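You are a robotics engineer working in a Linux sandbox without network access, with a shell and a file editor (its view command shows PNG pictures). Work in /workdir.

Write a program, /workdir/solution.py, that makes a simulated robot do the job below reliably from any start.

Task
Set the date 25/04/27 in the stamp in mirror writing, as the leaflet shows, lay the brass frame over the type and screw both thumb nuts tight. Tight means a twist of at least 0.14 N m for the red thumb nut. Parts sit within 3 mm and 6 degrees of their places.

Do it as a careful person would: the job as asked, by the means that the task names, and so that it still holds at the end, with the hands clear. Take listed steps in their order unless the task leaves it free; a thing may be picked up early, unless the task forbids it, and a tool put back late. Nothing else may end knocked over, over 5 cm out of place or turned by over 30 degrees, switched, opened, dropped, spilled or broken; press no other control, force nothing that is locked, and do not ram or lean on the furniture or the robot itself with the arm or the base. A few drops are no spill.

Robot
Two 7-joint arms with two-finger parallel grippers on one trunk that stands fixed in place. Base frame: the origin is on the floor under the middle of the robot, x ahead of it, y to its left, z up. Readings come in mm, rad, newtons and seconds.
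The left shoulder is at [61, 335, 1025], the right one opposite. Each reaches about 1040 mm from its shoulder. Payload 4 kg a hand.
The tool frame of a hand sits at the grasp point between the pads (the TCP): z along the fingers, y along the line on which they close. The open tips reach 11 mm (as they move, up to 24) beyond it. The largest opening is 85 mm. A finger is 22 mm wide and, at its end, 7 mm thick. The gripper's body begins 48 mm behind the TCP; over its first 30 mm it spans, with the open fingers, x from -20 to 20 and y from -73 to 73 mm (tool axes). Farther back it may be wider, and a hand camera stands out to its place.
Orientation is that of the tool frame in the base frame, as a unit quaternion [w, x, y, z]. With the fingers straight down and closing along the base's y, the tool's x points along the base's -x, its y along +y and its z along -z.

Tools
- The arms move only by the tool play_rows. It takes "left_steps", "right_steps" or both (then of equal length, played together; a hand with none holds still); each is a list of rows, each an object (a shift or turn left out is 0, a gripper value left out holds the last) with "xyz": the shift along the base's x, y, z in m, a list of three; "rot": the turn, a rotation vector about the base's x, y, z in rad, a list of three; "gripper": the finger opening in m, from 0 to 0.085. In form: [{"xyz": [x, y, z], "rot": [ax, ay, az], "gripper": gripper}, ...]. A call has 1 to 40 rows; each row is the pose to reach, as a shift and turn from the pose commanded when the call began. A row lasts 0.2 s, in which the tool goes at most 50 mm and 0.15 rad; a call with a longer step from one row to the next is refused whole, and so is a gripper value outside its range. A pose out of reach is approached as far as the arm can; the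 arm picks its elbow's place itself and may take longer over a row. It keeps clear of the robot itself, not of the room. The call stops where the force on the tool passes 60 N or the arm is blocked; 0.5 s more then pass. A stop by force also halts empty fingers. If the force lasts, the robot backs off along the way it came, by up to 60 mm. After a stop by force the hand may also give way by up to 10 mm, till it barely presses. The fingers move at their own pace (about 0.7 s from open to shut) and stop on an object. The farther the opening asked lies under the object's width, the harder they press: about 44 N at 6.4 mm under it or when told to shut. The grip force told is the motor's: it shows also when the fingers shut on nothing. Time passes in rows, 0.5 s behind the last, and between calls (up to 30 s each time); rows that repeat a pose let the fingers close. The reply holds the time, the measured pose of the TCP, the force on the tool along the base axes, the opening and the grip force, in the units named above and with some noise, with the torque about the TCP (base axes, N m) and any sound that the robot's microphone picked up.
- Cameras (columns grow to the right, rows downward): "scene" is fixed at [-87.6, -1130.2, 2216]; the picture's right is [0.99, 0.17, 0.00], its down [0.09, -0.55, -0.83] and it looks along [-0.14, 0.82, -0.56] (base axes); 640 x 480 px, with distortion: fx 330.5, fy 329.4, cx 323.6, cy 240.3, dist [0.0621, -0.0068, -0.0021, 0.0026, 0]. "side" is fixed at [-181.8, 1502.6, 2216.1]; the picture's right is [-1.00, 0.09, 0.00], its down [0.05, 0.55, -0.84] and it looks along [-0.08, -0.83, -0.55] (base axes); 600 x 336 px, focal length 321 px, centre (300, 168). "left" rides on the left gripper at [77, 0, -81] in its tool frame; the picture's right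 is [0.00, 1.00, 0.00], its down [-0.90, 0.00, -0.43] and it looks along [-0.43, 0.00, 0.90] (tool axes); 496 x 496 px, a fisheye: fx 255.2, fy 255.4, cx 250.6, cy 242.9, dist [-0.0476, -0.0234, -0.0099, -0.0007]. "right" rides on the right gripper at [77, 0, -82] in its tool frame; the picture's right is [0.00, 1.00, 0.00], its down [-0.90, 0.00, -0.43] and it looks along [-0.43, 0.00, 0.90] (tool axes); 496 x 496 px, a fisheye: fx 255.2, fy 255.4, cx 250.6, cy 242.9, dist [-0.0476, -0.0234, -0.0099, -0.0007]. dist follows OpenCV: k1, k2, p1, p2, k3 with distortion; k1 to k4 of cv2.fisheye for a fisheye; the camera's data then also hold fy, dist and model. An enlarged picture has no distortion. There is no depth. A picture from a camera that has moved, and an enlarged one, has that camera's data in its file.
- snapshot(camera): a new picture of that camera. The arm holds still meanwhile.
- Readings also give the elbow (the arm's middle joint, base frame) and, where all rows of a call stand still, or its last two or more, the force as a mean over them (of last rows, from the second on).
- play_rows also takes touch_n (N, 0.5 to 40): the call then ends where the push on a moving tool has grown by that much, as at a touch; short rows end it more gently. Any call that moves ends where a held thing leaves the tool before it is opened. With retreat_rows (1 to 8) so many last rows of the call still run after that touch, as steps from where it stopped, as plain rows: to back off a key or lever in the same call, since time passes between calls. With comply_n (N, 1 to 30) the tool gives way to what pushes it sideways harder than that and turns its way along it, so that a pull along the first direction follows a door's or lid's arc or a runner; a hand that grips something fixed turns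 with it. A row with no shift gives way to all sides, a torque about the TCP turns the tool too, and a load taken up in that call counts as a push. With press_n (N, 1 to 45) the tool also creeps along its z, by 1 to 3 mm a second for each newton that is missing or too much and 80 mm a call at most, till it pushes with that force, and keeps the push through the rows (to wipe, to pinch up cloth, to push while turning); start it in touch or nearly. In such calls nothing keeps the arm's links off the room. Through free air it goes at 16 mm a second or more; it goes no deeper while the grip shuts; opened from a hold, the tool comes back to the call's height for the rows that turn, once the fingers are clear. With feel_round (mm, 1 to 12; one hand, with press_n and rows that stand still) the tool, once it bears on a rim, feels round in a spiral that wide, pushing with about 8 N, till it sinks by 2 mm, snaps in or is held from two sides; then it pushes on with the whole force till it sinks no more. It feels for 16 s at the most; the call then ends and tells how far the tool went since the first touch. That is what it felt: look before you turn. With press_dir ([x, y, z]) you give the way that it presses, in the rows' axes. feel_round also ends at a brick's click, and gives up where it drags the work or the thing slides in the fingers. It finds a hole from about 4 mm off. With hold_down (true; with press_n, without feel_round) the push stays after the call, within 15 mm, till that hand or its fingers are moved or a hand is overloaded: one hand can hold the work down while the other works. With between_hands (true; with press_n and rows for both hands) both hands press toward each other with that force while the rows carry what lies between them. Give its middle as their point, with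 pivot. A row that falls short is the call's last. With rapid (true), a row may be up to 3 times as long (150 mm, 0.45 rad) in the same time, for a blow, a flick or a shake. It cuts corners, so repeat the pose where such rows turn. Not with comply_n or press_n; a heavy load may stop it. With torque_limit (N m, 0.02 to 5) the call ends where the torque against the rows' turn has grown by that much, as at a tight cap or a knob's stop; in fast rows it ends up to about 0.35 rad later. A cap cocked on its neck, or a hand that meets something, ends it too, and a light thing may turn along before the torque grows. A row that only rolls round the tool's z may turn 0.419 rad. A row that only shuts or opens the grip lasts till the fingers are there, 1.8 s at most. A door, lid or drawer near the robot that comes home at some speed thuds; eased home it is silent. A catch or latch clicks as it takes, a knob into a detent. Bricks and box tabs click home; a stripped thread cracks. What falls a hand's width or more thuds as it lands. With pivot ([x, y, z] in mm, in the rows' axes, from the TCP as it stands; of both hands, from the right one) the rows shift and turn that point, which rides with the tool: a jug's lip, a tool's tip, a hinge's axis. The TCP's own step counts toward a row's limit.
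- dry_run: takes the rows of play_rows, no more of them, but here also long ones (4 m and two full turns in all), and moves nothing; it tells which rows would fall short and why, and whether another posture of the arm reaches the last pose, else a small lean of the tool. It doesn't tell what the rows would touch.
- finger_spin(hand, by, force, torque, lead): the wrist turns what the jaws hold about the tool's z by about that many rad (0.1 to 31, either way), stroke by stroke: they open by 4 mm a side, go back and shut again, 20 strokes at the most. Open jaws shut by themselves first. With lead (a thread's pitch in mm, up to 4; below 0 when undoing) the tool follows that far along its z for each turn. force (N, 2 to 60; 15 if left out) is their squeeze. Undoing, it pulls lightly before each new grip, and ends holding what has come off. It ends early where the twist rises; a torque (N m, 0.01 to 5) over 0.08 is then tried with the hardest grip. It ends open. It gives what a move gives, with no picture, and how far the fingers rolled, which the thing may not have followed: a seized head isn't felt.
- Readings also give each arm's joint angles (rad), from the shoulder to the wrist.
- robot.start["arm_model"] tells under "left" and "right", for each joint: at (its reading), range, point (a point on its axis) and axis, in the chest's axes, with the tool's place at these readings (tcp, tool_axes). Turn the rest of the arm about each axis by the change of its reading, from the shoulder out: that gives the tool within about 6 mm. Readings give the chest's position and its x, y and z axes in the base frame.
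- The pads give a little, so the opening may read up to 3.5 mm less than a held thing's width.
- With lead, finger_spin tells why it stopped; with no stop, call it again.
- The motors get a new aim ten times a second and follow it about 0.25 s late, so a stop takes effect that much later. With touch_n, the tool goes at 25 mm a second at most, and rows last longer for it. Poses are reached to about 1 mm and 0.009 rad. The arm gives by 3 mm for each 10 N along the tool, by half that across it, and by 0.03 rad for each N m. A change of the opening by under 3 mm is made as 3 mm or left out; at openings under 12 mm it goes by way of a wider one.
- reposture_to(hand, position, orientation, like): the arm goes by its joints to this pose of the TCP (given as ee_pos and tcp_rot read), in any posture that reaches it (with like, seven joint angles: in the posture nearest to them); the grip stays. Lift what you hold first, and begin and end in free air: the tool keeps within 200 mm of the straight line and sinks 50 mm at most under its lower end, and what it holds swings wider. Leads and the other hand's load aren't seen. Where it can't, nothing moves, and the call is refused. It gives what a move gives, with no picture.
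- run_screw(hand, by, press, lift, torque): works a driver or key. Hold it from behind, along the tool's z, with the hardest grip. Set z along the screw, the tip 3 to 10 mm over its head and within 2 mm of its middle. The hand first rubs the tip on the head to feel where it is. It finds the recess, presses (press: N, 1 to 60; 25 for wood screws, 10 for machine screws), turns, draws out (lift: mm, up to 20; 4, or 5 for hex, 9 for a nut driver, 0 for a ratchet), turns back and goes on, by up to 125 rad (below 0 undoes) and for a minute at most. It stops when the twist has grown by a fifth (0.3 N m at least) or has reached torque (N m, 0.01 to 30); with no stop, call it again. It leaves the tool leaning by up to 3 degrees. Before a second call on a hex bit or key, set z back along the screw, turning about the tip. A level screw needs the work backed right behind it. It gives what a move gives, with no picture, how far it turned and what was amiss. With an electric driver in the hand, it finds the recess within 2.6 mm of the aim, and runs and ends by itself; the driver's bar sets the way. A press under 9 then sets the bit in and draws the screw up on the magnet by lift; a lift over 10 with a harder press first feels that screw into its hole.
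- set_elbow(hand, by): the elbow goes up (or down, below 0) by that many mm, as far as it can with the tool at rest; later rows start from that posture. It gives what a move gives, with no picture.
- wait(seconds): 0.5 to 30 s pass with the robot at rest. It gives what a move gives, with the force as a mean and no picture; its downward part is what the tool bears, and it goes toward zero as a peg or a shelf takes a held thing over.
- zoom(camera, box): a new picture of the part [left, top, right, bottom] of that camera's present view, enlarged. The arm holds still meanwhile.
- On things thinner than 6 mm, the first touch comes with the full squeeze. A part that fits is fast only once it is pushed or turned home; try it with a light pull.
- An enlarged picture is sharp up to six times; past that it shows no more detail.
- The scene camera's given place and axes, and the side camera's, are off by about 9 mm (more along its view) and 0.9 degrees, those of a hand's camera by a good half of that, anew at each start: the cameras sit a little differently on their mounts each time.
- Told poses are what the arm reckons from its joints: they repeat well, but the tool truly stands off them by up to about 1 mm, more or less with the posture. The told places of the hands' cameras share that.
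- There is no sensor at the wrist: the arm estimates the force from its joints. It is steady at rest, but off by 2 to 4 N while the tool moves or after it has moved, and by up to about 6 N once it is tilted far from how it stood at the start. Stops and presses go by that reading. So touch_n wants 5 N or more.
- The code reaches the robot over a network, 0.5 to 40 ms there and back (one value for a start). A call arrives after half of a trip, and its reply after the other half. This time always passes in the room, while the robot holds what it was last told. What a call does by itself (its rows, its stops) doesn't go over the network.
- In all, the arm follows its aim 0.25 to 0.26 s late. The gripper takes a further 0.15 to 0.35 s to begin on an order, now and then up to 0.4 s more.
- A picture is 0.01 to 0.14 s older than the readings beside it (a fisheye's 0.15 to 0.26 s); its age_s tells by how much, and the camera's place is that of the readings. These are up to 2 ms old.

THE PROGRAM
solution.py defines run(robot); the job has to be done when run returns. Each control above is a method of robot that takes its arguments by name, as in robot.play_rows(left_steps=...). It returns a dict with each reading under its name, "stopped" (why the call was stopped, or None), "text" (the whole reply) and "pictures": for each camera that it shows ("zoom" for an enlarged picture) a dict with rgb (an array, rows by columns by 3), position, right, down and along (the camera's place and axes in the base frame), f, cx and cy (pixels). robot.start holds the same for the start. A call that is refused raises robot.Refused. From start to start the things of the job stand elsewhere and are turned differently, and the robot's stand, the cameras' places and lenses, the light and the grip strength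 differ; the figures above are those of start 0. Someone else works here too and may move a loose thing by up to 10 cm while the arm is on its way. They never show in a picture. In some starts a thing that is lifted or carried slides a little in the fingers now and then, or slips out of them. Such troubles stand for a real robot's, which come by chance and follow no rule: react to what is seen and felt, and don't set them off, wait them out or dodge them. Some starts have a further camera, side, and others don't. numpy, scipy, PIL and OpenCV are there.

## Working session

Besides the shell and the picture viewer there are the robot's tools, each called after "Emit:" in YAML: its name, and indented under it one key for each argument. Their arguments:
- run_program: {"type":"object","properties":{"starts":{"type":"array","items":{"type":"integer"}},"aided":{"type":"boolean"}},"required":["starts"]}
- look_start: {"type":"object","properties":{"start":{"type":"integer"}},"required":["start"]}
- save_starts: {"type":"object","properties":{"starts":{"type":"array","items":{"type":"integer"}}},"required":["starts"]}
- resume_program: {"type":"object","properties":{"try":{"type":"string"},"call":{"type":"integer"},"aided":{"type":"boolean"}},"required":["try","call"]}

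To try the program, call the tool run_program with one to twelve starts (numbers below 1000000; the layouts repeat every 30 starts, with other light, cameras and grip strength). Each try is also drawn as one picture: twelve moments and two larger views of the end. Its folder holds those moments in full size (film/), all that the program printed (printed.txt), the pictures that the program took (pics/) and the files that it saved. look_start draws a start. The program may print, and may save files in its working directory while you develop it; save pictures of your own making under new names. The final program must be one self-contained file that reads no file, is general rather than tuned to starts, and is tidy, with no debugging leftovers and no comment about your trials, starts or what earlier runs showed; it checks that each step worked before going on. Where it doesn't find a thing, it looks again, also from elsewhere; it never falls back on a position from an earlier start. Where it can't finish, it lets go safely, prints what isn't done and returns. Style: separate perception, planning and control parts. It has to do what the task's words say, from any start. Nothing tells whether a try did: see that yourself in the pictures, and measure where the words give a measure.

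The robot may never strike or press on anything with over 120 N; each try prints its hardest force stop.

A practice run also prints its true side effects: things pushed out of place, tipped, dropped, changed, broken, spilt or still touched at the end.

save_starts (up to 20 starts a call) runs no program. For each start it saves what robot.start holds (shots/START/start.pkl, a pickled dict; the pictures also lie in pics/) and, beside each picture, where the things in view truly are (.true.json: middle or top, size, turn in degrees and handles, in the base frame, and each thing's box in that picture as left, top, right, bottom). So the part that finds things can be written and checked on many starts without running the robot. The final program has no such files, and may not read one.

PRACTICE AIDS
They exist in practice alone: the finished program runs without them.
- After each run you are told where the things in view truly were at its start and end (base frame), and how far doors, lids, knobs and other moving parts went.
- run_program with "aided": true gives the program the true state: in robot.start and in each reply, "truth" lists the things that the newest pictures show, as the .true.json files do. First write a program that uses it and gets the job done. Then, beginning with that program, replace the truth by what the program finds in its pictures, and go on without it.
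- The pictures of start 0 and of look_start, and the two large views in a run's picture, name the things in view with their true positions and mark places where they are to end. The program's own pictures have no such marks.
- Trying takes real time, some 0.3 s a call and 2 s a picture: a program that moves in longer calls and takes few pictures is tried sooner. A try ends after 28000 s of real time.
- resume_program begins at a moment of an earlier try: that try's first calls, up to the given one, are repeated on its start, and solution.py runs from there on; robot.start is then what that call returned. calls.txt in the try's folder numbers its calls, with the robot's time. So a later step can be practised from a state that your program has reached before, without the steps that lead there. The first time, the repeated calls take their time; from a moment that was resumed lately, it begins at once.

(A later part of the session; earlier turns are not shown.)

```bash
cd /workdir && cat src/b_fit.py
```

```text
# ======================================================================================
# Perception: pictures, outlines of the parts, and fitting the one to the other
# ======================================================================================

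BRIGHT, DARK = (0.58, 0.58, 0.58), (-0.58, -0.58, -0.58)
WHITE, RED, ANY = (0.0, 0.3, 1.0), (0.8, -0.9, -0.3), (0.0, 0.0, 0.0)
YELLOW, GREEN = (0.41, 0.41, -0.82), (0.0, 1.0, 0.0)


class View:
    """A picture, with the camera's pose and the solids of the gripper that hide part of it."""

    def __init__(self, picture, camera, tool, opening):
        self.rgb = picture["rgb"]
        self.lens = picture
        self.camera, self.tool, self.opening = camera, tool, opening
        self.solids = [(tool, gripper_boxes(opening))]

    def project(self, points):
        return project(self.lens, self.camera, points)

    def sees(self, points, solids=(), border=3):
        pixels = self.project(points)
        height, width = self.rgb.shape[:2]
        seen = np.all((pixels > border) & (pixels < [width - 1 - border, height - 1 - border]), axis=1)
        if is_fisheye(self.lens):
            seen &= np.hypot(*(pixels - [self.lens["cx"], self.lens["cy"]]).T) < 0.47 * width
        for pose, boxes in [*self.solids, *solids]:
            seen[seen] = ~blocked(self.camera[:3, 3], points[seen], pose, boxes)
        return seen

    def pixels_per_mm(self, point):
        return self.lens["f"] / max(20.0, (point - self.camera[:3, 3]) @ self.camera[:3, 2])


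def is_fisheye(lens):
    return lens.get("model") == "fisheye"


def project(lens, camera, points):
    x, y, z = ((points - camera[:3, 3]) @ camera[:3, :3]).T
    if is_fisheye(lens):
        radius = np.hypot(x, y) + 1e-9
        angle = np.minimum(np.arctan2(radius, z), 1.3)
        scale = angle * np.polyval([*lens["dist"][::-1], 1.0], angle ** 2) / radius
    else:
        scale = 1.0 / np.maximum(z, 1e-3)
    return np.stack([lens["cx"] + lens["f"] * x * scale,
                     lens["cy"] + lens.get("fy", lens["f"]) * y * scale], axis=1)


def blocked(eye, points, pose, boxes):
    """Which of the points lie behind one of the boxes (given in the axes of `pose`)."""
    inverse = np.linalg.inv(pose)
    start = transform(inverse, eye)
    rays = transform(inverse, points) - start
    rays[np.abs(rays) < 1e-9] = 1e-9
    hidden = np.zeros(len(points), bool)
    for low, high in boxes:
        first, second = (np.array(low) - start) / rays, (np.array(high) - start) / rays
        enter, leave = np.minimum(first, second).max(axis=1), np.maximum(first, second).min(axis=1)
        hidden |= (enter < leave) & (enter < 1.0) & (leave > 0.0)
    return hidden


def with_mirrored(boxes):
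    return boxes + [((low[0], -high[1], low[2]), (high[0], -low[1], high[2])) for low, high in boxes]


def finger_boxes(opening):
    half, tip = opening / 2, tip_length(opening)
    return with_mirrored([((-11.5, half - 0.2, tip - 38), (11.5, half + 7.5, tip - 1)),
                          ((-9, half + 6, tip - 40), (9, half + 17, tip - 7)),
                          ((-21, half + 1, tip - 56), (21, half + 30, tip - 37))])


def gripper_boxes(opening):
    links = with_mirrored([((-21, opening / 4, -62), (21, 76, tip_length(opening) - 50))])
    return finger_boxes(opening) + links + [((-40, -45, -140), (40, 45, -56))]


class Outline:
    """A part's edges as samples. Each knows its direction and the colour of the face that it bounds."""

    def __init__(self, boxes=()):
        self.boxes = list(boxes)
        self.points, self.tangents, self.inward, self.colours, self.walls = (np.zeros((0, 3)) for _ in range(5))
        self.play = np.zeros(0)

    def add(self, points, tangents, inward, colour, wall):
        """Where a `wall` of the face's own colour is in sight below an edge, its foot is the edge."""
        for name, values in (("points", points), ("tangents", tangents), ("inward", inward),
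                             ("colours", colour), ("walls", -wall * UP)):
            setattr(self, name, np.vstack([getattr(self, name), np.broadcast_to(values, points.shape)]))
        self.play = np.r_[self.play, np.zeros(len(points))]

    def line(self, start, end, count, inward=UP, colour=ANY, wall=0.0):
        start, end = np.array(start, float), np.array(end, float)
        shares = (np.arange(count)[:, None] + 1.0) / (count + 1)
        self.add(start + (end - start) * shares, (end - start) / np.linalg.norm(end - start), inward, colour, wall)

    def rectangle(self, centre, half, counts, colour=ANY, wall=0.0):
        (x, y, z), (a, b) = centre, half
        for side in (-1, 1):
            self.line((x - a, y + side * b, z), (x + a, y + side * b, z), counts[0], (0, -side, 0), colour, wall)
            self.line((x + side * a, y - b, z), (x + side * a, y + b, z), counts[1], (-side, 0, 0), colour, wall)

    def circle(self, centre, radius, count, colour=ANY, wall=0.0, arc=2 * np.pi):
        angles = arc * ((np.arange(count) + 0.5) / count - 0.5)
        outward = np.stack([np.cos(angles), np.sin(angles), 0 * angles], axis=1)
        self.add(centre + radius * outward, np.cross(UP, outward), -outward, colour, wall)

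    def include(self, other, place, edges=True, play=0.0):
        """Adds a part that lies within `play` of this place; without its edges it only hides what is behind."""
        self.boxes += [(np.add(low, place[:3, 3]), np.add(high, place[:3, 3])) for low, high in other.boxes]
        if edges:
            self.points = np.vstack([self.points, other.points + place[:3, 3]])
            self.play = np.r_[self.play, other.play + play]
            for name in ("tangents", "inward", "colours", "walls"):
                setattr(self, name, np.vstack([getattr(self, name), getattr(other, name)]))

    def seen_from(self, eye):
        """The samples' places for a camera at `eye`, in the part's axes."""
        facing = np.sum((eye - self.points) * self.inward, axis=1) < 0
        return self.points + self.walls * facing[:, None]


def finger_outline(opening):
    outline, tip = Outline(), tip_length(opening)
    for side in (-1, 1):
        face, out = side * (opening / 2 + 0.1), np.array([0, side, 0])
        rubber, back = face + side * 1.4, face + side * 6.4
        outline.line((11, rubber, tip - 38), (11, rubber, tip - 5), 14, out, BRIGHT)
        outline.line((11, back, tip - 37), (11, back, tip - 14), 10, -out, BRIGHT)
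        outline.line((11, rubber, tip - 37.7), (11, back, tip - 37.7), 5)
        outline.line((10, face, tip - 2.35), (10, back, tip - 2.35), 6, -UP)
        outline.line((-11, face, tip - 30), (-11, face, tip - 5), 10, (1, 0, 0), DARK)
        outline.line((-6, face, tip), (6, face, tip), 5, -UP, DARK)
    return outline


def stud_outline():
    outline = Outline([((-3.5, -3.5, 0.5), (3.5, 3.5, STUD_HEIGHT - 1.5))])
    outline.circle((0, 0, STUD_HEIGHT), 2.0, 12)
    return outline


def face_outline():
    (a, b), foot = STEM_HALF, FOOT_HALF[1]
    outline = Outline([((0.6 - a, 0.6 - b, -STEM_HEIGHT), (a - 0.6, b - 0.6, -0.6)),
                       ((0.6 - a, 0.6 - foot, 0.6 - TYPE_HEIGHT), (a - 0.6, foot - 0.6, -0.6 - STEM_HEIGHT))])
    outline.rectangle((0, 0, 0), (7.0, 8.3), (7, 8), WHITE, wall=0.8)
    return outline


def oval(y, a, b):
    return [(a * np.sin(angle), y + b * np.cos(angle)) for angle in np.linspace(0, 2 * np.pi, 17)]


# The characters' strokes, as they print.
STROKES = {
    "0": oval(0, 4.0, 6.0),
    "1": [(-2.7, 3.2), (1, 6), (1, -6)],
    "2": [(-3.8, 3.3), (-2.8, 4.9), (-0.7, 6), (1.6, 5.7), (3.3, 4.4), (3.8, 2.5), (3.2, 0.8), (-4, -6), (4, -6)],
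    "3": [(-3.4, 4.7), (-0.5, 6), (2.5, 4.9), (3.1, 2.8), (1.2, 0.5), (-0.6, 0.3), (1.7, -0.1), (3.8, -2.6),
          (2.5, -5.2), (-0.5, -6.1), (-4, -4.2)],
    "4": [(2, -6), (2, 5.8), (-4.3, -2.4), (4.5, -2.4)],
    "5": [(3.5, 6), (-2.9, 6), (-3.1, 0.5), (-0.6, 1.5), (1.7, 1.1), (3.5, -0.3), (4.1, -2.5), (3.2, -4.6),
          (1.1, -5.9), (-1.7, -5.8), (-3.7, -4.1)],
    "7": [(-4.2, 6), (4, 6), (-1.2, -6)],
    "8": oval(3.1, 3.4, 2.8)[:9] + oval(-2.9, 4.0, 3.1) + oval(3.1, 3.4, 2.8)[8:],
    "/": [(2.5, 6), (-2.5, -6)],
}


def type_outline(character):
    """A type with its foot and its mirrored character, whose round strokes are seen slantwise along x."""
    outline, (a, foot) = face_outline(), FOOT_HALF
    for side in (-1, 1):
        x, bottom = side * (a - 0.1), 0.4 - TYPE_HEIGHT
        outline.line((x, -foot, bottom), (x, foot, bottom), 10, UP, YELLOW)
        for y in (0.2 - foot, foot - 0.2):
            outline.line((x, y, bottom), (x, y, -STEM_HEIGHT), 6, (0, -np.sign(y), 0), YELLOW)
    corners = np.array([(-x, y, 0.6) for x, y in STROKES[character]])
    for start, end in zip(corners, corners[1:]):
        length = np.linalg.norm(end - start)
        for across in np.cross([UP, -UP], end - start) / length:
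            edge = across * [1.45, 1, 0] / np.linalg.norm(across * [1.2, 1, 0])
            outline.line(start + edge, end + edge, max(1, int(length / 1.2) - 1), -across, DARK)
    return outline


def frame_outline():
    (a, b), (c, d), low = FRAME_HALF, WINDOW_HALF, 0.6 - FRAME_THICKNESS
    outline = Outline([((0.6 - a, d + 0.6, low), (a - 0.6, b - 0.7, -0.6)),
                       ((0.6 - a, 0.7 - b, low), (a - 0.6, -d - 0.6, -0.6)),
                       ((c + 0.6, -d - 1, low), (a - 0.7, d + 1, -0.6)),
                       ((0.7 - a, -d - 1, low), (-c - 0.6, d + 1, -0.6))])
    outline.rectangle((0, 0, 0), (103.7, 17.75), (44, 10))
    outline.rectangle((0, 0, 0), WINDOW_HALF, (30, 6))
    for x in (-STUD_X, STUD_X):
        outline.circle((x, 0, 0), 3.75, 16)
    return outline


def bush_outline():
    """The brass bush in a nut's top."""
    outline = Outline()
    outline.circle((0, 0, 0), 5.2, 24, GREEN)
    outline.circle((0, 0, 0), 3.27, 18, DARK)
    return outline


def nut_outline():
    outline = bush_outline()
    outline.boxes = [((-a, -b, 1.5 - NUT_HEIGHT), (a, b, -1.5)) for a, b in ((8.6, 3.6), (3.6, 8.6), (6.6, 6.6))]
    outline.circle((0, 0, -0.9), 10.4, 28, RED, wall=11.35)
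    return outline


def tip_outline():
    """What shows of a stud's tip down in a nut's bore: its rim on the side away from the camera."""
    outline = Outline()
    outline.circle((0, 0, 0), 2.0, 13, BRIGHT, arc=2.1)
    return outline


STUD, FACE, FRAME = stud_outline(), face_outline(), frame_outline()
NUT, BUSH, TIP = nut_outline(), bush_outline(), tip_outline()


def stamp_outline(types=0, frame=False, nuts=()):
    """The holder with its first so many types, perhaps the frame, and nuts at these ends."""
    outline = Outline()
    if frame:
        rim = Outline(FRAME.boxes)      # the window's edges are not to be told from the types'
        for height in (0.0, 0.3 - FRAME_THICKNESS):
            rim.rectangle((0, 0, height), (103.7, 17.75), (30, 10))
        outline.include(rim, make_pose(FRAME_SEAT * UP), play=0.4)
    else:
        outline.rectangle((0, 0, 0), (102.84, 18.77), (40, 10))
    for index in range(types):
        outline.include(FACE, type_seat(index), edges=types == len(DATE), play=0.5)
    for index in range(types, len(DATE)):
        outline.rectangle((type_seat(index)[0, 3], 0, 0), POCKET_HALF, (3, 5), DARK)
    for end in (-1, 1):
        if end in nuts:
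            outline.boxes.append(((end * STUD_X - 11, -11, FRAME_SEAT), (end * STUD_X + 11, 11, THREAD_START)))
        else:
            outline.include(STUD, nut_seat(end, 0), play=0.4 * frame)
    return outline


class EdgeSearch:
    """How strong an edge one picture shows at each distance from the expected edges of a part."""

    def __init__(self, view, outline, pose, reach, solids):
        local = outline.seen_from(transform(np.linalg.inv(pose), view.camera[:3, 3]))
        points = transform(pose, local)
        seen = view.sees(points, [*solids, (pose, outline.boxes)])
        points, local = points[seen], local[seen]
        self.count = len(points)
        if not self.count:
            return
        self.scale = view.pixels_per_mm(points.mean(axis=0))
        self.play = outline.play[seen] * self.scale
        pixels = view.project(points)

        def pixel_motion(directions):
            return (view.project(points + 0.01 * directions @ pose[:3, :3].T) - pixels) / 0.01

        along = pixel_motion(outline.tangents[seen])
        along /= np.linalg.norm(along, axis=1, keepdims=True) + 1e-9
        normal = np.stack([-along[:, 1], along[:, 0]], axis=1)
        normal *= np.where(np.sum(normal * pixel_motion(outline.inward[seen]), axis=1) < 0, -1, 1)[:, None]
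        by_shift = np.stack([np.sum(normal * pixel_motion(axis), axis=1) for axis in np.eye(3)], axis=1)
        self.jacobian = np.hstack([by_shift, np.cross(local, by_shift)])

        span = max(2.5, reach * self.scale, 2 * self.play.max())
        self.step = max(0.4, span / 40)
        offsets = np.arange(-np.ceil(span / self.step) - 1, np.ceil(span / self.step) + 1.5) * self.step
        blur = max(0.9, 0.7 * self.step)
        image = cv2.GaussianBlur(np.sqrt(view.rgb.astype(np.float32) + 4), (0, 0), blur)
        values = 0.0
        for aside in np.array([-1, 0, 1]) * np.clip(0.25 * self.scale, 0.7, 2.0):
            grid = (pixels + aside * along)[:, None] + offsets[:, None] * normal[:, None]
            values = values + cv2.remap(image, grid.astype(np.float32), None, cv2.INTER_LINEAR,
                                        borderMode=cv2.BORDER_REPLICATE) / 3
        slope = (values[:, 2:] - values[:, :-2]) * blur / self.step
        colours = outline.colours[seen]
        strength = np.where(colours.any(axis=1)[:, None], np.einsum("nmc,nc->nm", slope, colours).clip(0),
                            np.linalg.norm(slope, axis=2))
        self.offsets, self.raw = offsets[1:-1], strength
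        self.strength = strength / (strength + 1.0)

    def support(self, deltas):
        """The summed edge strength under the outline after each of these nudges."""
        columns = np.rint((deltas @ self.jacobian.T - self.offsets[0]) / self.step).astype(int)
        inside = (columns >= 0) & (columns < len(self.offsets))
        return (self.strength[np.arange(self.count), columns * inside] * inside).sum(axis=1)

    def nearest(self, width):
        """Each sample's offset to the best edge near it, in pixels, and that edge's strength."""
        raw, rows = self.raw, np.arange(self.count)
        peaks = (raw[:, 1:-1] >= raw[:, :-2]) & (raw[:, 1:-1] > raw[:, 2:])
        scores = peaks * self.strength[:, 1:-1] * np.exp(-0.5 * (self.offsets[1:-1] / width[:, None]) ** 2)
        best = scores.argmax(axis=1) + 1
        before, here, after = (raw[rows, best + k] for k in (-1, 0, 1))
        between = np.clip(0.5 * (after - before) / (2 * here - before - after + 1e-9), -0.5, 0.5)
        return self.offsets[best] + between * self.step, self.strength[rows, best] * (scores.max(axis=1) > 0)


class Fit:
    """A fitted pose, the share of the visible samples that found their edge, and their number."""

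    def __init__(self, pose, quality, count):
        self.pose, self.quality, self.count = pose, quality, count
        self.good = quality >= 0.6 and count >= 12


def edge_searches(views, outline, pose, reach, solids):
    searches = [EdgeSearch(view, outline, pose, reach, solids) for view in views]
    return [search for search in searches if search.count]


def sweep_pose(views, outline, pose, ranges, solids=()):
    """Tries a grid of nudges within `ranges` and returns the pose whose edges are best supported."""
    ranges = np.array(ranges, float)
    size = np.linalg.norm(outline.points, axis=1).max()
    extents = ranges * [1, 1, 1, size, size, size]
    searches = edge_searches(views, outline, pose, np.linalg.norm(extents) + 0.5, solids)
    step = max(0.15, (np.prod(2 * extents[extents > 0]) / 6000) ** (1 / np.count_nonzero(extents)))
    axes = [np.linspace(-limit, limit, 2 * int(np.ceil(extent / step)) + 1) for limit, extent in zip(ranges, extents)]
    deltas = np.stack(np.meshgrid(*axes), axis=-1).reshape(-1, 6)
    if not searches:
        return pose
    return pose @ nudge(deltas[sum(search.support(deltas) for search in searches).argmax()])


def fit_pose(views, outline, pose, freedom, solids=(), prior=None, widths=(0.8, 0.5, 0.3, 0.2, 0.2)):
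    """Draws the outline onto the edges in the pictures; `freedom` is the prior's spread per axis."""
    prior = pose if prior is None else prior
    stiffness = 1.0 / np.maximum(freedom, [1e-4, 1e-4, 1e-4, 1e-7, 1e-7, 1e-7]) ** 2
    quality, count = 0.0, 0
    for width in widths:
        matrix, vector, hits = np.diag(stiffness), stiffness * difference(pose, prior), []
        for search in edge_searches(views, outline, pose, 2.5 * width, solids):
            pixels = np.hypot(max(1.0, width * search.scale), search.play)
            offsets, strength = search.nearest(pixels)
            variance = 0.6 ** 2 + (0.1 * search.scale) ** 2 + (0.5 * search.play) ** 2
            weights = strength / (1 + (1.5 * offsets / pixels) ** 2) ** 2 / variance
            matrix += search.jacobian.T @ (weights[:, None] * search.jacobian)
            vector += search.jacobian.T @ (weights * offsets)
            hits.extend((strength > 0.2) & (np.abs(offsets) < max(0.8, 0.3 * search.scale) + search.play))
        if not hits:
            break
        pose = pose @ nudge(np.linalg.solve(matrix, vector))
        quality, count = float(np.mean(hits)), len(hits)
    return Fit(pose, quality, count)


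def measure(view, outline, guess, ranges, freedom, solids=()):
    """Searches within `ranges` of the guess, then fits finely."""
    return fit_pose([view], outline, sweep_pose([view], outline, guess, ranges, solids), freedom, solids, guess)


def track(view, outline, guess, near, far, solids=()):
    """Measures a part that should be where it was. `near` and `far` are (ranges, freedom)."""
    fit = measure(view, outline, guess, *near, solids)
    if fit.quality < 0.85:
        wider = measure(view, outline, guess, *far, solids)
        wider = measure(view, outline, wider.pose, np.divide(far[0], 4), far[1], solids)
        if wider.good and wider.quality > fit.quality + 0.1:
            return wider
    return fit


def track_held(view, outline, guess, freedom):
    """Measures a part between the fingers, where it may have slid down."""
    slid = sweep_pose([view], outline, guess @ make_pose(-4.0 * UP), [0, 0, 6, 0, 0, 0])
    if abs(difference(guess, slid)[2]) < 0.9:
        return measure(view, outline, guess, [0.7, 0, 0, 0, 0, 0], freedom)
    return fit_pose([view], outline, slid, [0.15, freedom[1], 3.0, *freedom[3:]])


def follow_turn(view, outline, pose, pivot, limit):
    """The pose of a part that may have turned about `pivot`, by any angle up to `limit`."""
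    guesses = [pose @ pivot @ level_pose([0, 0, 0], angle) @ np.linalg.inv(pivot)
               for angle in np.linspace(0, limit, int(abs(limit) / 0.05) + 1)]
    fits = [measure(view, outline, guess, [2, 2, 0, 0, 0, 0], [2, 2, 0.3, 0, 0, 0.03]) for guess in guesses]
    return max(fits, key=lambda fit: fit.quality * fit.count).pose if limit else pose


def nut_gap(view, seat):
    """How far a nut stands over its seat, or None. Near the seat, the stud's tip in its bore tells exactly."""
    nut = measure(view, NUT, shifted(seat, 3 * UP), [1, 1, 4, 0, 0, 0], [0.5, 0.5, 4, 0, 0, 0])
    if not nut.good:
        return None
    gap = nut.pose[2, 3] - seat[2, 3]
    bush = measure(view, BUSH, nut.pose, [1, 1, 0, 0, 0, 0], [2, 2, 0, 0, 0, 0])
    tip = measure(view, TIP, shifted(bush.pose, -3.5 * UP), [0, 0, 2.5, 0, 0, 0], [0, 0, 3, 0, 0, 0])
    exact = (bush.pose - tip.pose)[2, 3] + STUD_HEIGHT - NUT_SEAT
    return exact if gap < 3.5 and tip.good and abs(exact - gap) < 1.6 else gap - 1.0


def fit_fingers(views):
    """Where the told camera sees the open fingers; this shows how it really sits on its mount."""
    outline, tool = finger_outline(views[0].opening), views[0].tool
    for view in views:
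        view.solids = []
    pose = sweep_pose(views, outline, tool, [18, 18, 18, 0, 0, 0])
    pose = sweep_pose(views, outline, pose, [3, 3, 3, 0, 0, 0])
    return fit_pose(views, outline, pose, [10, 10, 10, 0.012, 0.012, 0.012], prior=tool,
                    widths=(0.8, 0.6, 0.4, 0.3, 0.2, 0.15, 0.15))
```

```bash
cd /workdir && cat src/c_find.py
```

```text
# ======================================================================================
# Perception: finding the mat and the parts on it
# ======================================================================================

SOLID = (0, 0)            # a shape without a hole


class TopView:
    """Pictures redrawn on a level plane. Columns run along the x of `pose`, rows against its y."""

    def __init__(self, views, pose, half, step, solids=()):
        self.pose, self.step = pose, step
        self.middle = np.floor(np.array(half) / step)
        columns, rows = np.meshgrid(*(np.arange(2 * count + 1) for count in self.middle))
        points = self.place(np.stack([columns.ravel(), rows.ravel()], axis=1))
        total, weights = np.zeros((*rows.shape, 3)), np.zeros((*rows.shape, 1))
        for view in views:
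            nearness = 200.0 / np.linalg.norm(points - view.camera[:3, 3], axis=1)
            weight = (view.sees(points, solids) * nearness ** 8).reshape(weights.shape)
            blur = np.clip(0.35 * step * view.pixels_per_mm(pose[:3, 3]), 0.3, 3.0)
            pixels = view.project(points).reshape(*rows.shape, 2).astype(np.float32)
            picture = cv2.GaussianBlur(view.rgb.astype(np.float32), (0, 0), blur)
            total += weight * cv2.remap(picture, pixels, None, cv2.INTER_LINEAR)
            weights += weight
        self.seen = weights[..., 0] > 0
        self.rgb = (total / np.maximum(weights, 1e-12)).astype(np.float32)

    def place(self, pixels):
        flat = (np.asarray(pixels, float) - self.middle) * [self.step, -self.step]
        return transform(self.pose, np.concatenate([flat, np.zeros_like(flat[..., :1])], axis=-1))

    def pixel(self, points):
        return transform(np.linalg.inv(self.pose), points)[..., :2] / [self.step, -self.step] + self.middle


def tints(rgb):
    """How much greener than red, and than blue, each pixel is, whatever its brightness."""
    logs = np.log(rgb + 8.0)
    return logs[..., 1] - logs[..., 0], logs[..., 1] - logs[..., 2]


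def disc(radius):
    return cv2.getStructuringElement(cv2.MORPH_ELLIPSE, (2 * int(radius) + 1,) * 2)


def mat_mask(top):
    """The pixels that show the green mat, judged against the neutral surfaces in the same picture."""
    over_red, over_blue = tints(cv2.GaussianBlur(top.rgb, (0, 0), 1.0))
    pale = top.seen & (top.rgb[..., 1] > 50) & (np.abs(over_red - over_blue) < 0.3)
    if not pale.any():
        return pale
    green = over_red + over_blue
    neutral, greenest = np.percentile(green[pale], [20, 97])
    mask = pale & (green > neutral + max(0.045, 0.55 * (greenest - neutral))) & (green < greenest + 0.1)
    return cv2.morphologyEx(mask.astype(np.uint8), cv2.MORPH_OPEN, disc(8 / top.step)) > 0


def shape_mask(step, yaw, half, hole):
    """A rectangle with a rectangular hole, turned by `yaw`, as weights that add up to one."""
    count = int(np.hypot(*half) / step) + 1
    right, up = np.meshgrid(np.arange(-count, count + 1) * step, np.arange(count, -count - 1, -1) * step)
    x, y = np.abs(right * np.cos(yaw) + up * np.sin(yaw)), np.abs(up * np.cos(yaw) - right * np.sin(yaw))
    inside, cut = (np.clip(np.minimum(a - x, b - y) / step + 0.5, 0, 1) for a, b in (half, hole))
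    mask = inside * (1 - cut * (hole[0] > 0))
    return (mask / mask.sum()).astype(np.float32)


def match_shape(top, terms, yaw_step, count=1, apart=40.0):
    """The best places, as (score, pose), for a pattern whose terms are (weight, map, half, hole)."""
    best = np.full(top.seen.shape, -np.inf, np.float32)
    yaws = np.zeros_like(best)
    for yaw in np.arange(0, np.pi, yaw_step):
        score = sum(weight * cv2.filter2D(values.astype(np.float32), -1, shape_mask(top.step, yaw, half, hole),
                                          borderType=cv2.BORDER_CONSTANT)
                    for weight, values, half, hole in terms)
        yaws[score > best] = yaw
        best = np.maximum(best, score)
    found = []
    for _ in range(count):
        _, score, _, pixel = cv2.minMaxLoc(best)
        found.append((score, level_pose(top.place(pixel), yaw_of(top.pose) + yaws[pixel[::-1]])))
        cv2.circle(best, pixel, int(apart / top.step), -1e6, -1)
    return found


def facing(pose, yaw):
    """The pose of a part that looks the same from both ends, with its x nearest to `yaw`."""
    return pose if abs(wrap(yaw_of(pose) - yaw)) <= np.pi / 2 else pose @ level_pose([0, 0, 0], np.pi)


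def find_mat(views):
    """The pose of the mat's free part: x to the right along its front edge, y away from the robot."""
    tops = [TopView([view], level_pose([500, 0, TABLE_HEIGHT]), (600, 1000), 6.0) for view in views]
    green = np.any([mat_mask(top) for top in tops], axis=0)
    wider = (MAT_HALF[0] + 50, MAT_HALF[1] + 50)
    score, pose = match_shape(tops[0], [(1, green, MAT_HALF, SOLID), (-1, green, wider, MAT_HALF)], 0.03)[0]
    return facing(pose, np.arctan2(pose[1, 3], pose[0, 3]) - np.pi / 2) if score > 0.2 else None


def ramp(values, low, high):
    return np.clip((values - low) / (high - low), 0, 1)


class Survey:
    """Finds the parts roughly, by their shapes and by their colours relative to the mat's."""

    def __init__(self, views, mat):
        self.mat, self.views = mat, []
        for view in views:
            top = TopView([view], mat, MAT_HALF, 6.0)
            gain = 160.0 / np.median(top.rgb[top.seen], axis=0) if top.seen.any() else 1.0
            self.views.append(View({**view.lens, "rgb": view.rgb * gain}, view.camera, view.tool, view.opening))

    def colours(self, height, step, solids=()):
        """A top view at this height over the table, with how red, yellow and dark each pixel is."""
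        top = TopView(self.views, self.mat @ make_pose([BESIDE_MAT / 2, 0, height]),
                      (MAT_HALF[0] + BESIDE_MAT / 2 + 10, MAT_HALF[1] + 10), step, solids)
        over_red, over_blue = tints(top.rgb)
        return top, -over_red * top.seen, over_blue * top.seen, -np.log((top.rgb[..., 1] + 8) / 168) * top.seen

    def best(self, top, terms, least, count):
        found = match_shape(top, terms, 0.035, count)
        return [facing(pose, yaw_of(self.mat)) for score, pose in found if score > least]

    def racks(self):
        top, red, yellow, _ = self.colours(RACK_FLOOR, 3.0)
        wood = ramp(np.minimum(red, yellow), 0.06, 0.14)
        return self.best(top, [(1, wood, RACK_HALF, SOLID), (-1, wood, np.add(RACK_HALF, 10), RACK_HALF)], 0.45, 1)

    def holders(self):
        top, red, yellow, dark = self.colours(HOLDER_HEIGHT, 2.5)
        steel = ramp(yellow, 0.08, -0.03) * ramp(red, -0.02, 0.04) * ramp(dark, 0.8, 0.4)
        row, ends = (72, POCKET_HALF[1]), ((102, 17), (74, 30))
        return self.best(top, [(1, ramp(dark, 0.3, 1.0), row, SOLID), (1, steel, *ends),
                               (-1, ramp(dark, 0.3, 1.0), *ends), (-0.5, steel, (118, 17), (106, 30))], 0.7, 2)

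    def frames(self, height=REST_HEIGHT + FRAME_THICKNESS):
        top, red, yellow, _ = self.colours(height, 2.5)
        brass = ramp(yellow - 0.7 * red, 0.12, 0.35)
        return self.best(top, [(1, brass, FRAME_HALF, WINDOW_HALF),
                               (-1, brass, np.add(FRAME_HALF, 10), np.add(FRAME_HALF, 3))], 0.4, 2)

    def nuts(self, solids=()):
        top, red, yellow, dark = self.colours(NUT_HEIGHT, 1.5, solids)
        paint = ramp(red - np.maximum(yellow, 0), 0.2, 0.5) * ramp(dark, 1.7, 1.3)
        found = match_shape(top, [(1, paint, (9, 9), (3, 3)), (-1, paint, (20, 20), (14, 14))], np.pi, 4, 15.0)
        return [pose for score, pose in found if score > 0.35]


FACE_STEP = 0.5


def face_picture(strokes):
    """A type's face as it looks from above: the character mirrored, black on white."""
    picture = np.ones((31 * 5, 25 * 5), np.float32)
    points = np.array(strokes) * -5 / FACE_STEP + [62, 77]
    cv2.polylines(picture, [np.rint(points).astype(np.int32)], False, 0.0, int(9.5 / FACE_STEP))
    return cv2.GaussianBlur(cv2.resize(picture, (25, 31), interpolation=cv2.INTER_AREA), (0, 0), 0.7)


FACES = {character: face_picture(strokes) for character, strokes in STROKES.items()}


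def evened(grey, stroke):
    """Each pixel's brightness relative to the ground round it; this takes shadows out and keeps dark strokes."""
    ground = cv2.morphologyEx(grey, cv2.MORPH_CLOSE, disc(stroke / FACE_STEP))
    return grey / (cv2.GaussianBlur(ground, (0, 0), 1.0) + 1)


def read_face(top, grey, pixel, yaws):
    """The best (score, character, pose) for a type's face near this pixel of a top view in grey."""
    best = (-1.0, None, None)
    for yaw in yaws:
        c, s = np.cos(yaw), np.sin(yaw)
        warp = np.array([[c, s, pixel[0] - 18 * c - 21 * s], [-s, c, pixel[1] + 18 * s - 21 * c]])
        patch = cv2.warpAffine(grey, warp, (37, 43), flags=cv2.INTER_LINEAR | cv2.WARP_INVERSE_MAP)
        for character, face in FACES.items():
            _, score, _, (x, y) = cv2.minMaxLoc(cv2.matchTemplate(patch, face, cv2.TM_CCOEFF_NORMED))
            score += 0.03 * c       # characters that look the same upside down count as upright
            if score > best[0]:
                best = (score, character, level_pose(top.place(warp @ [x + 12, y + 15, 1]), yaw_of(top.pose) + yaw))
    return best


def read_types(views, pose, half):
    """The (character, pose) of all types with faces in a rectangle around `pose`, the clearest first."""
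    top = TopView(views, pose, half, FACE_STEP)
    shade = evened(cv2.GaussianBlur(top.rgb[..., 2], (0, 0), 0.8), 2.5)
    grey, found, tried = top.rgb.mean(axis=2), [], []
    for level in (0.7, 0.55, 0.8, 0.4):
        ink = (top.seen & (shade < level)).astype(np.uint8)
        for left, upper, width, height, area in cv2.connectedComponentsWithStats(ink)[2][1:]:
            middle = np.array([left + (width - 1) / 2, upper + (height - 1) / 2])
            if (not 9 < max(width, height) * FACE_STEP < 19 or area * FACE_STEP ** 2 < 14
                    or any(np.linalg.norm(middle - other) < radius for other, radius in tried)):
                continue
            score, character, place = read_face(top, grey, middle, np.radians(np.arange(0, 360, 6)))
            tried.append((middle, (10.0 if score > 0.86 else 1.5) / FACE_STEP))
            if score > 0.86:
                found.append((score, character, place))
    return [entry[1:] for entry in sorted(found, key=lambda entry: -entry[0])]


def shows_character(view, pose, character):
    """Whether a face with this character lies at this pose, the right way up."""
    top = TopView([view], pose, (12, 12), FACE_STEP)
    score, read, place = read_face(top, evened(top.rgb.mean(axis=2), 2.0), top.middle, [0.0])
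    return read == character and score > 0.8 and distance(place, pose) < 1.7


def characters_set(view, holder):
    """How many of the date's characters, from the first on, show in their pockets."""
    return next((index for index, character in enumerate(DATE)
                 if not shows_character(view, holder @ type_seat(index), character)), len(DATE))
```

```bash
cd /workdir && cat src/e_plan.py src/f_control.py
```

```text
# ======================================================================================
# Planning
# ======================================================================================

WRIST_TO_TCP = 309.5
ARM_REACH = 728.0         # shoulder to wrist, a little short of the stretched arm
HAND_BOXES = [((-21, -73, -85), (21, 73, -42)), ((-45, -45, -220), (45, 45, -56)),      # body and wrist
              ((35, -25, -130), (105, 25, -62))]                                        # camera
TRAVEL_HEIGHT = 110.0     # of the TCP over the table; whatever is carried then clears everything
GRIP_LIFT = 30.0          # this much of the way to and from a grip is straight up and down
ROWS_PER_CALL, TURN_PER_ROW = 40, 0.14
NUT_OPENING, STROKE_OPENING = 33.0, 27.0
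LONG_SWING = 1.24         # the widest turn of the fingers round a nut that stays clear of the types


def shoulder_of(start, side):
    point = start["arm_model"][side]["point"]
    return np.array([point[0][0], point[0][1], point[1][2]]) + start["chest position"]


def told_camera(picture):
    axes = np.array([picture["right"], picture["down"], picture["along"]], float).T
    return make_pose(picture["position"], Rotation.from_matrix(axes).as_matrix())


def zoom_box(lens, camera, points):
    pixels = project(lens, camera, points)
    middle = (pixels.min(axis=0) + pixels.max(axis=0)) / 2
    half = np.maximum(np.ptp(pixels, axis=0) / 2, 30)
    size = np.array(lens["rgb"].shape[1::-1])
    return [int(value) for value in np.r_[np.clip(middle - half, 0, size - 20), np.clip(middle + half, 20, size)]]


def tool_pose(position, yaw, lean=(0.0, 0.0, 0.0)):
    """Fingers down, the camera looking along `yaw`, then turned by the rotation vector `lean`."""
    return make_pose(position, turn(lean) @ turn(UP * yaw) @ FINGERS_DOWN)


def yaw_and_lean(tool):
    axis = np.cross(-UP, tool[:3, 2])
    lean = axis * np.arctan2(np.linalg.norm(axis), -tool[2, 2]) / max(np.linalg.norm(axis), 1e-9)
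    return yaw_of(turn(-lean) @ tool[:3, :3] @ FINGERS_DOWN), lean


def bearing(shoulder, position):
    return np.arctan2(position[1] - shoulder[1], position[0] - shoulder[0])


def winding_for(shoulder, position, yaw):
    """About how far the last joint is from the middle of its range with the tool at this yaw."""
    return wrap(yaw - bearing(shoulder, position) - np.pi)


def plan_leg(shoulder, here, there, winding, pace):
    """Poses along a straight line; the tool turns the way round that the last joint allows."""
    (yaw, lean), (end_yaw, end_lean) = yaw_and_lean(here), yaw_and_lean(there)
    start, end = here[:3, 3], there[:3, 3]
    winding += wrap(winding_for(shoulder, start, yaw) - winding)
    swing = wrap(bearing(shoulder, end) - bearing(shoulder, start))
    spin = wrap(end_yaw - yaw)
    if abs(winding + spin - swing) > max(np.pi, abs(winding) + 0.2):
        spin -= 2 * np.pi * np.sign(winding + spin - swing)
    count = int(np.ceil(max(np.linalg.norm(end - start) / pace,
                            (abs(spin) + np.linalg.norm(end_lean - lean)) / TURN_PER_ROW, 1)))
    poses = [tool_pose(start + (end - start) * share, yaw + spin * share, lean + (end_lean - lean) * share)
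             for share in np.arange(1, count + 1) / count]
    return poses, winding + spin - swing


def split_path(start, poses):
    """Cuts a path into calls whose rows are few enough and turn less than half a turn."""
    parts = [[]]
    for pose in poses:
        if len(parts[-1]) == ROWS_PER_CALL or np.linalg.norm(difference(start, pose)[3:]) > 2.9:
            start = parts[-1][-1]
            parts.append([])
        parts[-1].append(pose)
    return parts


def overreach(shoulder, tool):
    """By how much the wrist would lie beyond the arm's reach with the tool at this pose."""
    return np.linalg.norm(tool[:3, 3] - WRIST_TO_TCP * tool[:3, 2] - shoulder) - ARM_REACH


def within_reach(shoulder, tool, spare=12.0):
    """The pose, drawn toward the shoulder as far as the arm needs."""
    back = -2.0 * heading(bearing(shoulder, tool[:3, 3]))
    for _ in range(200):
        if overreach(shoulder, tool) <= -spare:
            break
        tool = shifted(tool, back)
    return tool


def box_distance(pose, half, points):
    """How far points lie outside a rectangle on the table; below 0 inside it."""
    beyond = np.abs(transform(np.linalg.inv(pose), points)[..., :2]) - half
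    return np.linalg.norm(beyond.clip(0), axis=-1) + beyond.max(axis=-1).clip(None, 0)


def parking_path(shoulder, tool, mat):
    """Draws the idle hand in, then swings it outward until it is well clear of the mat."""
    start, yaw, path = bearing(shoulder, tool[:3, 3]), yaw_and_lean(tool)[0], []
    for swing in np.sign(shoulder[1]) * np.arange(0.0, 1.7, 0.2):
        position = shoulder + 300 * heading(start + swing) + 50 * UP
        path.append(tool_pose(position, yaw + swing))
        if box_distance(mat, MAT_HALF, position) > 370:
            break
    return path


def survey_poses(shoulder, mat, count):
    """Three places to look from; each further survey takes others."""
    aside, back = [(0, -60), (50, 0), (-50, -110)][count % 3]
    return [within_reach(shoulder, tool_pose(transform(mat, [x + aside, back, 210]), yaw_of(mat)))
            for x in (-150, 40, 230)]


def way_up(shoulder, tool, height):
    """Straight up to this height; at the edge of the arm's reach the last part draws in."""
    if tool[2, 3] > height - 3:
        return []
    top = within_reach(shoulder, at_height(tool, height), 3.0)
    return [top] if distance(top, tool) < 1 else [at_height(tool, min(height, tool[2, 3] + GRIP_LIFT)), top]


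def travel_path(shoulder, here, there, height):
    """Up to the travel height, across, and down again."""
    if distance(here, there) < 6 and np.linalg.norm(difference(here, there)[3:]) < 0.15:
        return [there]
    return [*way_up(shoulder, here, height), *way_up(shoulder, there, height)[::-1], there]


def finger_pose(tips, yaw, width, lean=(0.0, 0.0, 0.0)):
    """The tool's pose that brings the finger tips to this point when they are `width` apart."""
    return tool_pose(tips, yaw, lean) @ make_pose(-tip_length(width) * UP)


def reachable_grip(shoulder, tips, yaw, width, rise=0.0):
    """A grip from above that leans outward no more than the reach needs; `rise` keeps a leaning finger up."""
    outward = -heading(bearing(shoulder, tips) + np.pi / 2)
    for lean in np.arange(0.0, 0.5, 0.02):
        grip = finger_pose(tips + rise * lean * UP, yaw, width, lean * outward)
        if overreach(shoulder, shifted(grip, GRIP_LIFT * UP)) < -3:
            return grip
    raise Trouble("a part is out of reach")


def centred(held):
    """A part's pose in the hand once the flat pads have squared it up between them."""
    pitch = np.arctan2(held[0, 2], -held[2, 2])
    return make_pose(held[:3, 3] * [1, 0, 1], turn([0, -pitch, 0]) @ FINGERS_DOWN)


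def hand_gap(tool, opening, points):
    """The least distance between these points and the gripper with its camera."""
    local = transform(np.linalg.inv(tool), points)
    return min(np.maximum(np.array(low) - local, local - high).max(axis=1).min()
               for low, high in finger_boxes(opening) + HAND_BOXES)


def grid_points(pose, half, step):
    axes = [np.linspace(-extent, extent, int(2 * extent / step) + 2) for extent in half]
    return transform(pose, np.stack(np.meshgrid(*axes, [0.0]), axis=-1).reshape(-1, 3))


def angles(start, end):
    return np.linspace(start, end, int(abs(end - start) / TURN_PER_ROW) + 2)


def stroke_pose(stud, yaw, angle, press=0.0):
    """Finger tips round a nut, set off away from the types so that they can swing. `stud` has x outward."""
    tips = stud[:3, 3] + 4.0 * heading(yaw_of(stud) + angle) + (NUT_SEAT - 6.5 - press) * UP
    return finger_pose(tips, yaw + angle, 2 * NUT_RADIUS)


class Bench:
    """Where the things on the table are, and where that leaves room."""

    def __init__(self, mat, shoulder):
        self.mat, self.shoulder = mat, shoulder
        self.holder = self.rack = self.frame = self.rest = None
        self.nuts = []          # the loose ones
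        self.types = []         # (character, pose) of the loose ones
        self.strays = []

    @property
    def table(self):
        return self.mat[2, 3]

    def stud(self, end):
        """The foot of the stud at this end of the holder, with x pointing outward."""
        return self.holder @ level_pose([end * STUD_X, 0, 0], 0.0 if end > 0 else np.pi)

    def blocks(self, without=()):
        """Each thing as blocks: (pose of the top face, half sizes)."""
        things = [(self.holder, HOLDER_HEIGHT, HOLDER_HALF), (self.holder, HOLDER_HEIGHT + THREAD_START, (100, 11)),
                  (self.rack, RACK_FLOOR + 4, RACK_HALF), (self.rack, RACK_FLOOR + TYPE_HEIGHT, (102, 37)),
                  (self.frame, REST_HEIGHT + FRAME_THICKNESS, FRAME_HALF), (self.rest, REST_HEIGHT, REST_HALF),
                  *((nut, NUT_HEIGHT, (NUT_RADIUS, NUT_RADIUS)) for nut in self.nuts)]
        return [(at_height(pose, self.table + height), half) for pose, height, half in things
                if pose is not None and not any(pose is other for other in without)]

    def obstacles(self, without=()):
        """Points on top of the things, and on the sloping stands of the leaflets behind the mat."""
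        x, z = np.meshgrid(np.arange(-300.0, 560.0, 12.0), np.arange(0.0, 270.0, 12.0))
        stands = np.stack([x, MAT_HALF[1] - 10 + z * np.where(x < 110, 0.5, 0.2), z], axis=-1).reshape(-1, 3)
        return np.vstack([transform(self.mat, stands),
                          *(grid_points(pose, half, 5.0) for pose, half in self.blocks(without))])

    def room(self, points, without=()):
        """How far each point is from the nearest thing or edge of the working area."""
        area = self.mat @ make_pose([BESIDE_MAT / 4, -10, 0]), (MAT_HALF[0] + BESIDE_MAT / 4, MAT_HALF[1] - 5)
        return np.min([-box_distance(*area, points),
                       *(box_distance(pose, half, points) for pose, half in self.blocks(without))], axis=0)

    def spare(self, places, yaw):
        """For a holder at each of these places: the margin by which an upright hand reaches both studs.

        Nearness to the leaflets counts like a lack of reach.
        """
        ends = np.array([places + side * (STUD_X + 4) * heading(yaw) for side in (-1, 1)])
        wrists = ends * [1, 1, 0] + (self.table + 100 + WRIST_TO_TCP) * UP
        return np.minimum(ARM_REACH - np.linalg.norm(wrists - self.shoulder, axis=-1),
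                          MAT_HALF[1] - 30 - transform(np.linalg.inv(self.mat), ends)[..., 1]).min(axis=0)

    def holder_workable(self):
        return self.spare(self.holder[:3, 3], yaw_of(self.holder)) > 0

    def holder_spot(self):
        """The best workable place near the holder, and the nuts that lie in the way of it."""
        grid, options = grid_points(at_height(self.mat, self.holder[2, 3]), MAT_HALF, 4.0), []
        for spin in np.arange(-1.5, 1.55, 0.1):
            yaw = yaw_of(self.holder) + spin
            places = grid[self.spare(grid, yaw) > 2]
            places = places[self.room(places, [self.holder, *self.nuts]) > HOLDER_HALF[1] + 5]
            if abs(wrap(yaw - yaw_of(self.mat))) > 1.35 or not len(places):
                continue
            rim = places[:, None] + grid_points(level_pose([0, 0, 0], yaw), HOLDER_HALF, 15.0)
            room = self.room(rim, [self.holder, *self.nuts]).min(axis=1)
            if self.frame is not None:      # the fingers need room to take the frame by its middle
                room = np.minimum(room, box_distance(self.frame, (20, 36), rim).min(axis=1))
            in_way = [box_distance(level_pose(nut[:3, 3], yaw), HOLDER_HALF, places) < NUT_RADIUS + 12
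                      for nut in self.nuts]
            cost = (np.linalg.norm(places - self.holder[:3, 3], axis=1) + 120 * abs(spin) + 90 * sum(in_way)
                    + 20 * (10 - self.spare(places, yaw)).clip(0) + 20 * (16 - room).clip(0))
            best = np.where(room > 6, cost, np.inf).argmin()
            if room[best] > 6:
                options.append((cost[best], level_pose(places[best], yaw),
                                [nut for nut, hit in zip(self.nuts, in_way) if hit[best]]))
        if not options:
            raise Trouble("there is no free place for the holder within reach")
        return min(options, key=lambda option: option[0])[1:]

    def lift_between(self, start, end):
        """How high the holder must be carried from one pose to the other."""
        way = difference(start, end)
        swept = np.vstack([grid_points(start @ nudge(share * way), HOLDER_HALF, 11.0)
                           for share in np.linspace(0, 1, 12)])
        return 12 + max([0.0] + [pose[2, 3] - self.table for pose, half in self.blocks([self.holder])
                                 if box_distance(pose, half, swept).min() < 6])

    def nut_grip(self, nut, upright=False):
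        """The grip on a nut that leaves most room round the hand. Leaning keeps the pads upright."""
        obstacles, options = self.obstacles([nut]), []
        for lean in (0.0,) if upright else (0.0, 0.1, -0.1, 0.2, -0.2, 0.3, -0.3, 0.4, -0.4, 0.5, -0.5):
            for yaw in yaw_of(self.mat) + np.arange(0, 2 * np.pi, np.pi / 12):
                tips = nut[:3, 3] + (9 * abs(lean) - 10.5) * UP
                grip = finger_pose(tips, yaw, 2 * NUT_RADIUS, lean * heading(yaw + np.pi / 2))
                winding = abs(winding_for(self.shoulder, tips, yaw))
                if winding < 2.4 and overreach(self.shoulder, shifted(grip, GRIP_LIFT * UP)) < -4:
                    gap = min(hand_gap(shifted(grip, lift * UP), NUT_OPENING, obstacles) for lift in (0, 60))
                    options.append((min(gap, 7) - 3 * abs(lean) - 0.3 * winding, gap, grip))
        _, gap, grip = max(options, key=lambda option: option[0], default=(0, -1, None))
        return grip if gap > 0 else None

    def free_shift(self, thing, grip, opening, radius, keep_free=()):
        """The shortest shift that sets a gripped thing down within easy reach, with room round it and the hand."""
        spots = grid_points(self.mat, MAT_HALF, 10.0)
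        room = np.min([self.room(spots, [thing]), *(box_distance(*area, spots) for area in keep_free)], axis=0)
        beyond = np.linalg.norm((spots - self.shoulder)[:, :2], axis=1) - ARM_REACH + 25
        shifts = (spots - thing[:3, 3]) * [1, 1, 0]
        cost = np.linalg.norm(shifts, axis=1) + 30 * ((radius + 25 - room).clip(0) + beyond.clip(0))
        obstacles = self.obstacles([thing])
        return max(shifts[np.argsort(cost)[:60]],
                   key=lambda shift: min(5.0, hand_gap(shifted(grip, shift), opening, obstacles)))

    def stroke_yaw(self, end):
        """The tool's yaw for a nut: along the row, with the camera on the side that has room."""
        obstacles, stud = self.obstacles([self.holder]), self.stud(end)

        def merit(yaw):
            gap = min(hand_gap(stroke_pose(stud, yaw, angle), STROKE_OPENING, obstacles)
                      for angle in (-LONG_SWING / 2, LONG_SWING / 2))
            return min(gap, 15) - 30 * max(0.0, abs(winding_for(self.shoulder, stud[:3, 3], yaw)) - 2.0)

        return max((yaw_of(stud) + np.pi, yaw_of(stud)), key=merit)


# ======================================================================================
# Control: one arm, its fingers and its camera
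# ======================================================================================

class Arm:
    def __init__(self, robot, side):
        self.robot, self.side = robot, side
        self.reading = robot.start
        self.lens = robot.start["pictures"][side]
        self.shoulder = shoulder_of(robot.start, side)
        self.mount = np.linalg.inv(self.tool) @ told_camera(self.lens)
        self.told_mount = self.mount
        self.aim = self.tool

    # ---- readings

    def read(self, name):
        return self.reading[f"{self.side}_{name}"]

    @property
    def tool(self):
        w, x, y, z = self.read("tcp_rot")
        return make_pose(self.read("ee_pos"), Rotation.from_quat([x, y, z, w]).as_matrix())

    @property
    def opening(self):
        return self.read("gripper_width")

    @property
    def squeeze(self):
        return self.read("gripper_force")

    @property
    def twist(self):
        return self.read("ft_torque")[2]

    @property
    def push(self):
        return self.read("wrist_force")[2]

    @property
    def winding(self):
        """How far the last joint has turned the tool from the middle of its range, about the upward axis."""
        return self.read("joint angles")[6] * (1 if self.side == "right" else -1)

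    # ---- pictures

    def view_of(self, picture):
        rotation = told_camera(picture)[:3, :3] @ self.told_mount[:3, :3].T
        tool = make_pose(self.tool[:3, 3], rotation)
        return View(picture, tool @ self.mount, tool, self.opening)

    def calibrate(self):
        """Measures how the camera sits on the hand; tells whether that worked."""
        self.mount = self.told_mount
        views = [self.zoom(transform(self.tool, box_corners((-22, side * 30, -36), (22, side * 60, 22))))
                 for side in (-1, 1)]
        fit = fit_fingers(views)
        if fit.quality > 0.8:
            self.mount = np.linalg.inv(fit.pose) @ views[0].camera
        return fit.quality > 0.8

    def snapshot(self):
        return self.view_of(self.robot.snapshot(camera=self.side)["pictures"][self.side])

    def zoom(self, points):
        """An enlarged picture that shows these points."""
        box = zoom_box(self.lens, self.tool @ self.mount, np.array(points))
        return self.view_of(self.robot.zoom(camera=self.side, box=box)["pictures"]["zoom"])

    # ---- motion

    def play(self, poses, fingers=None, **options):
        """Plays the poses as one call's rows and tells why the arm stopped early, or None.

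        Rows count from the commanded pose, which `aim` keeps track of. `fingers` maps rows to openings.
        """
        start = self.aim
        rows = [{"xyz": ((pose[:3, 3] - start[:3, 3]) / 1000).tolist(),
                 "rot": turn_vector(pose[:3, :3] @ start[:3, :3].T).tolist()} for pose in poses]
        for row, opening in (fingers or {}).items():
            rows[row]["gripper"] = float(opening) / 1000
        self.reading = self.robot.play_rows(**{f"{self.side}_steps": rows}, **options)
        stopped = self.reading["stopped"]
        if not stopped:
            self.aim = poses[-1]
        elif "row's line" in self.reading["text"]:
            way = poses[-1][:3, 3] - start[:3, 3]
            self.aim = shifted(start, way * ((self.tool - start)[:3, 3] @ way) / (way @ way))
        else:
            self.aim = self.tool
        return stopped

    def follow(self, waypoints, opening=None, pace=40.0, rest=2, **options):
        """Goes straight from waypoint to waypoint and rests at the last, so that pictures are true."""
        here, winding, poses = self.aim, self.winding, []
        for there in waypoints:
            leg, winding = plan_leg(self.shoulder, here, there, winding, pace)
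            poses += leg + [there]
            here = there
        for part in split_path(self.aim, poses[:-1] + [here] * rest):
            stopped = self.play(part, None if opening is None else {0: opening}, **options)
            if stopped:
                return stopped
            opening = None
        return None

    def move(self, *waypoints, **options):
        """A move through free air; where it ends shows how well the commanded pose is known."""
        for _ in range(3):
            stopped = self.follow(waypoints, **options)
            if stopped:
                raise Trouble(f"the arm was stopped: {stopped}")
            error = difference(self.aim, self.tool)
            if np.linalg.norm(error[:3]) < 2.5 and np.linalg.norm(error[3:]) < 0.025:
                self.aim = self.aim @ nudge(0.15 * error)
                return
            self.aim, waypoints = self.tool, waypoints[-1:]
        raise Trouble("the arm did not get to its goal")

    def lower(self, goal, beyond, force=7.0, pace=1.5):
        """Sinks straight down on this pose and a little beyond; tells how high over it the tool stopped."""
        waypoints = [at_height(goal, self.aim[2, 3] - 1), shifted(goal, -beyond * UP)]
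        self.follow(waypoints, pace=pace, rest=0, touch_n=force)
        return self.tool[2, 3] - goal[2, 3]

    def set_fingers(self, opening):
        self.play([self.aim], {0: opening})
```

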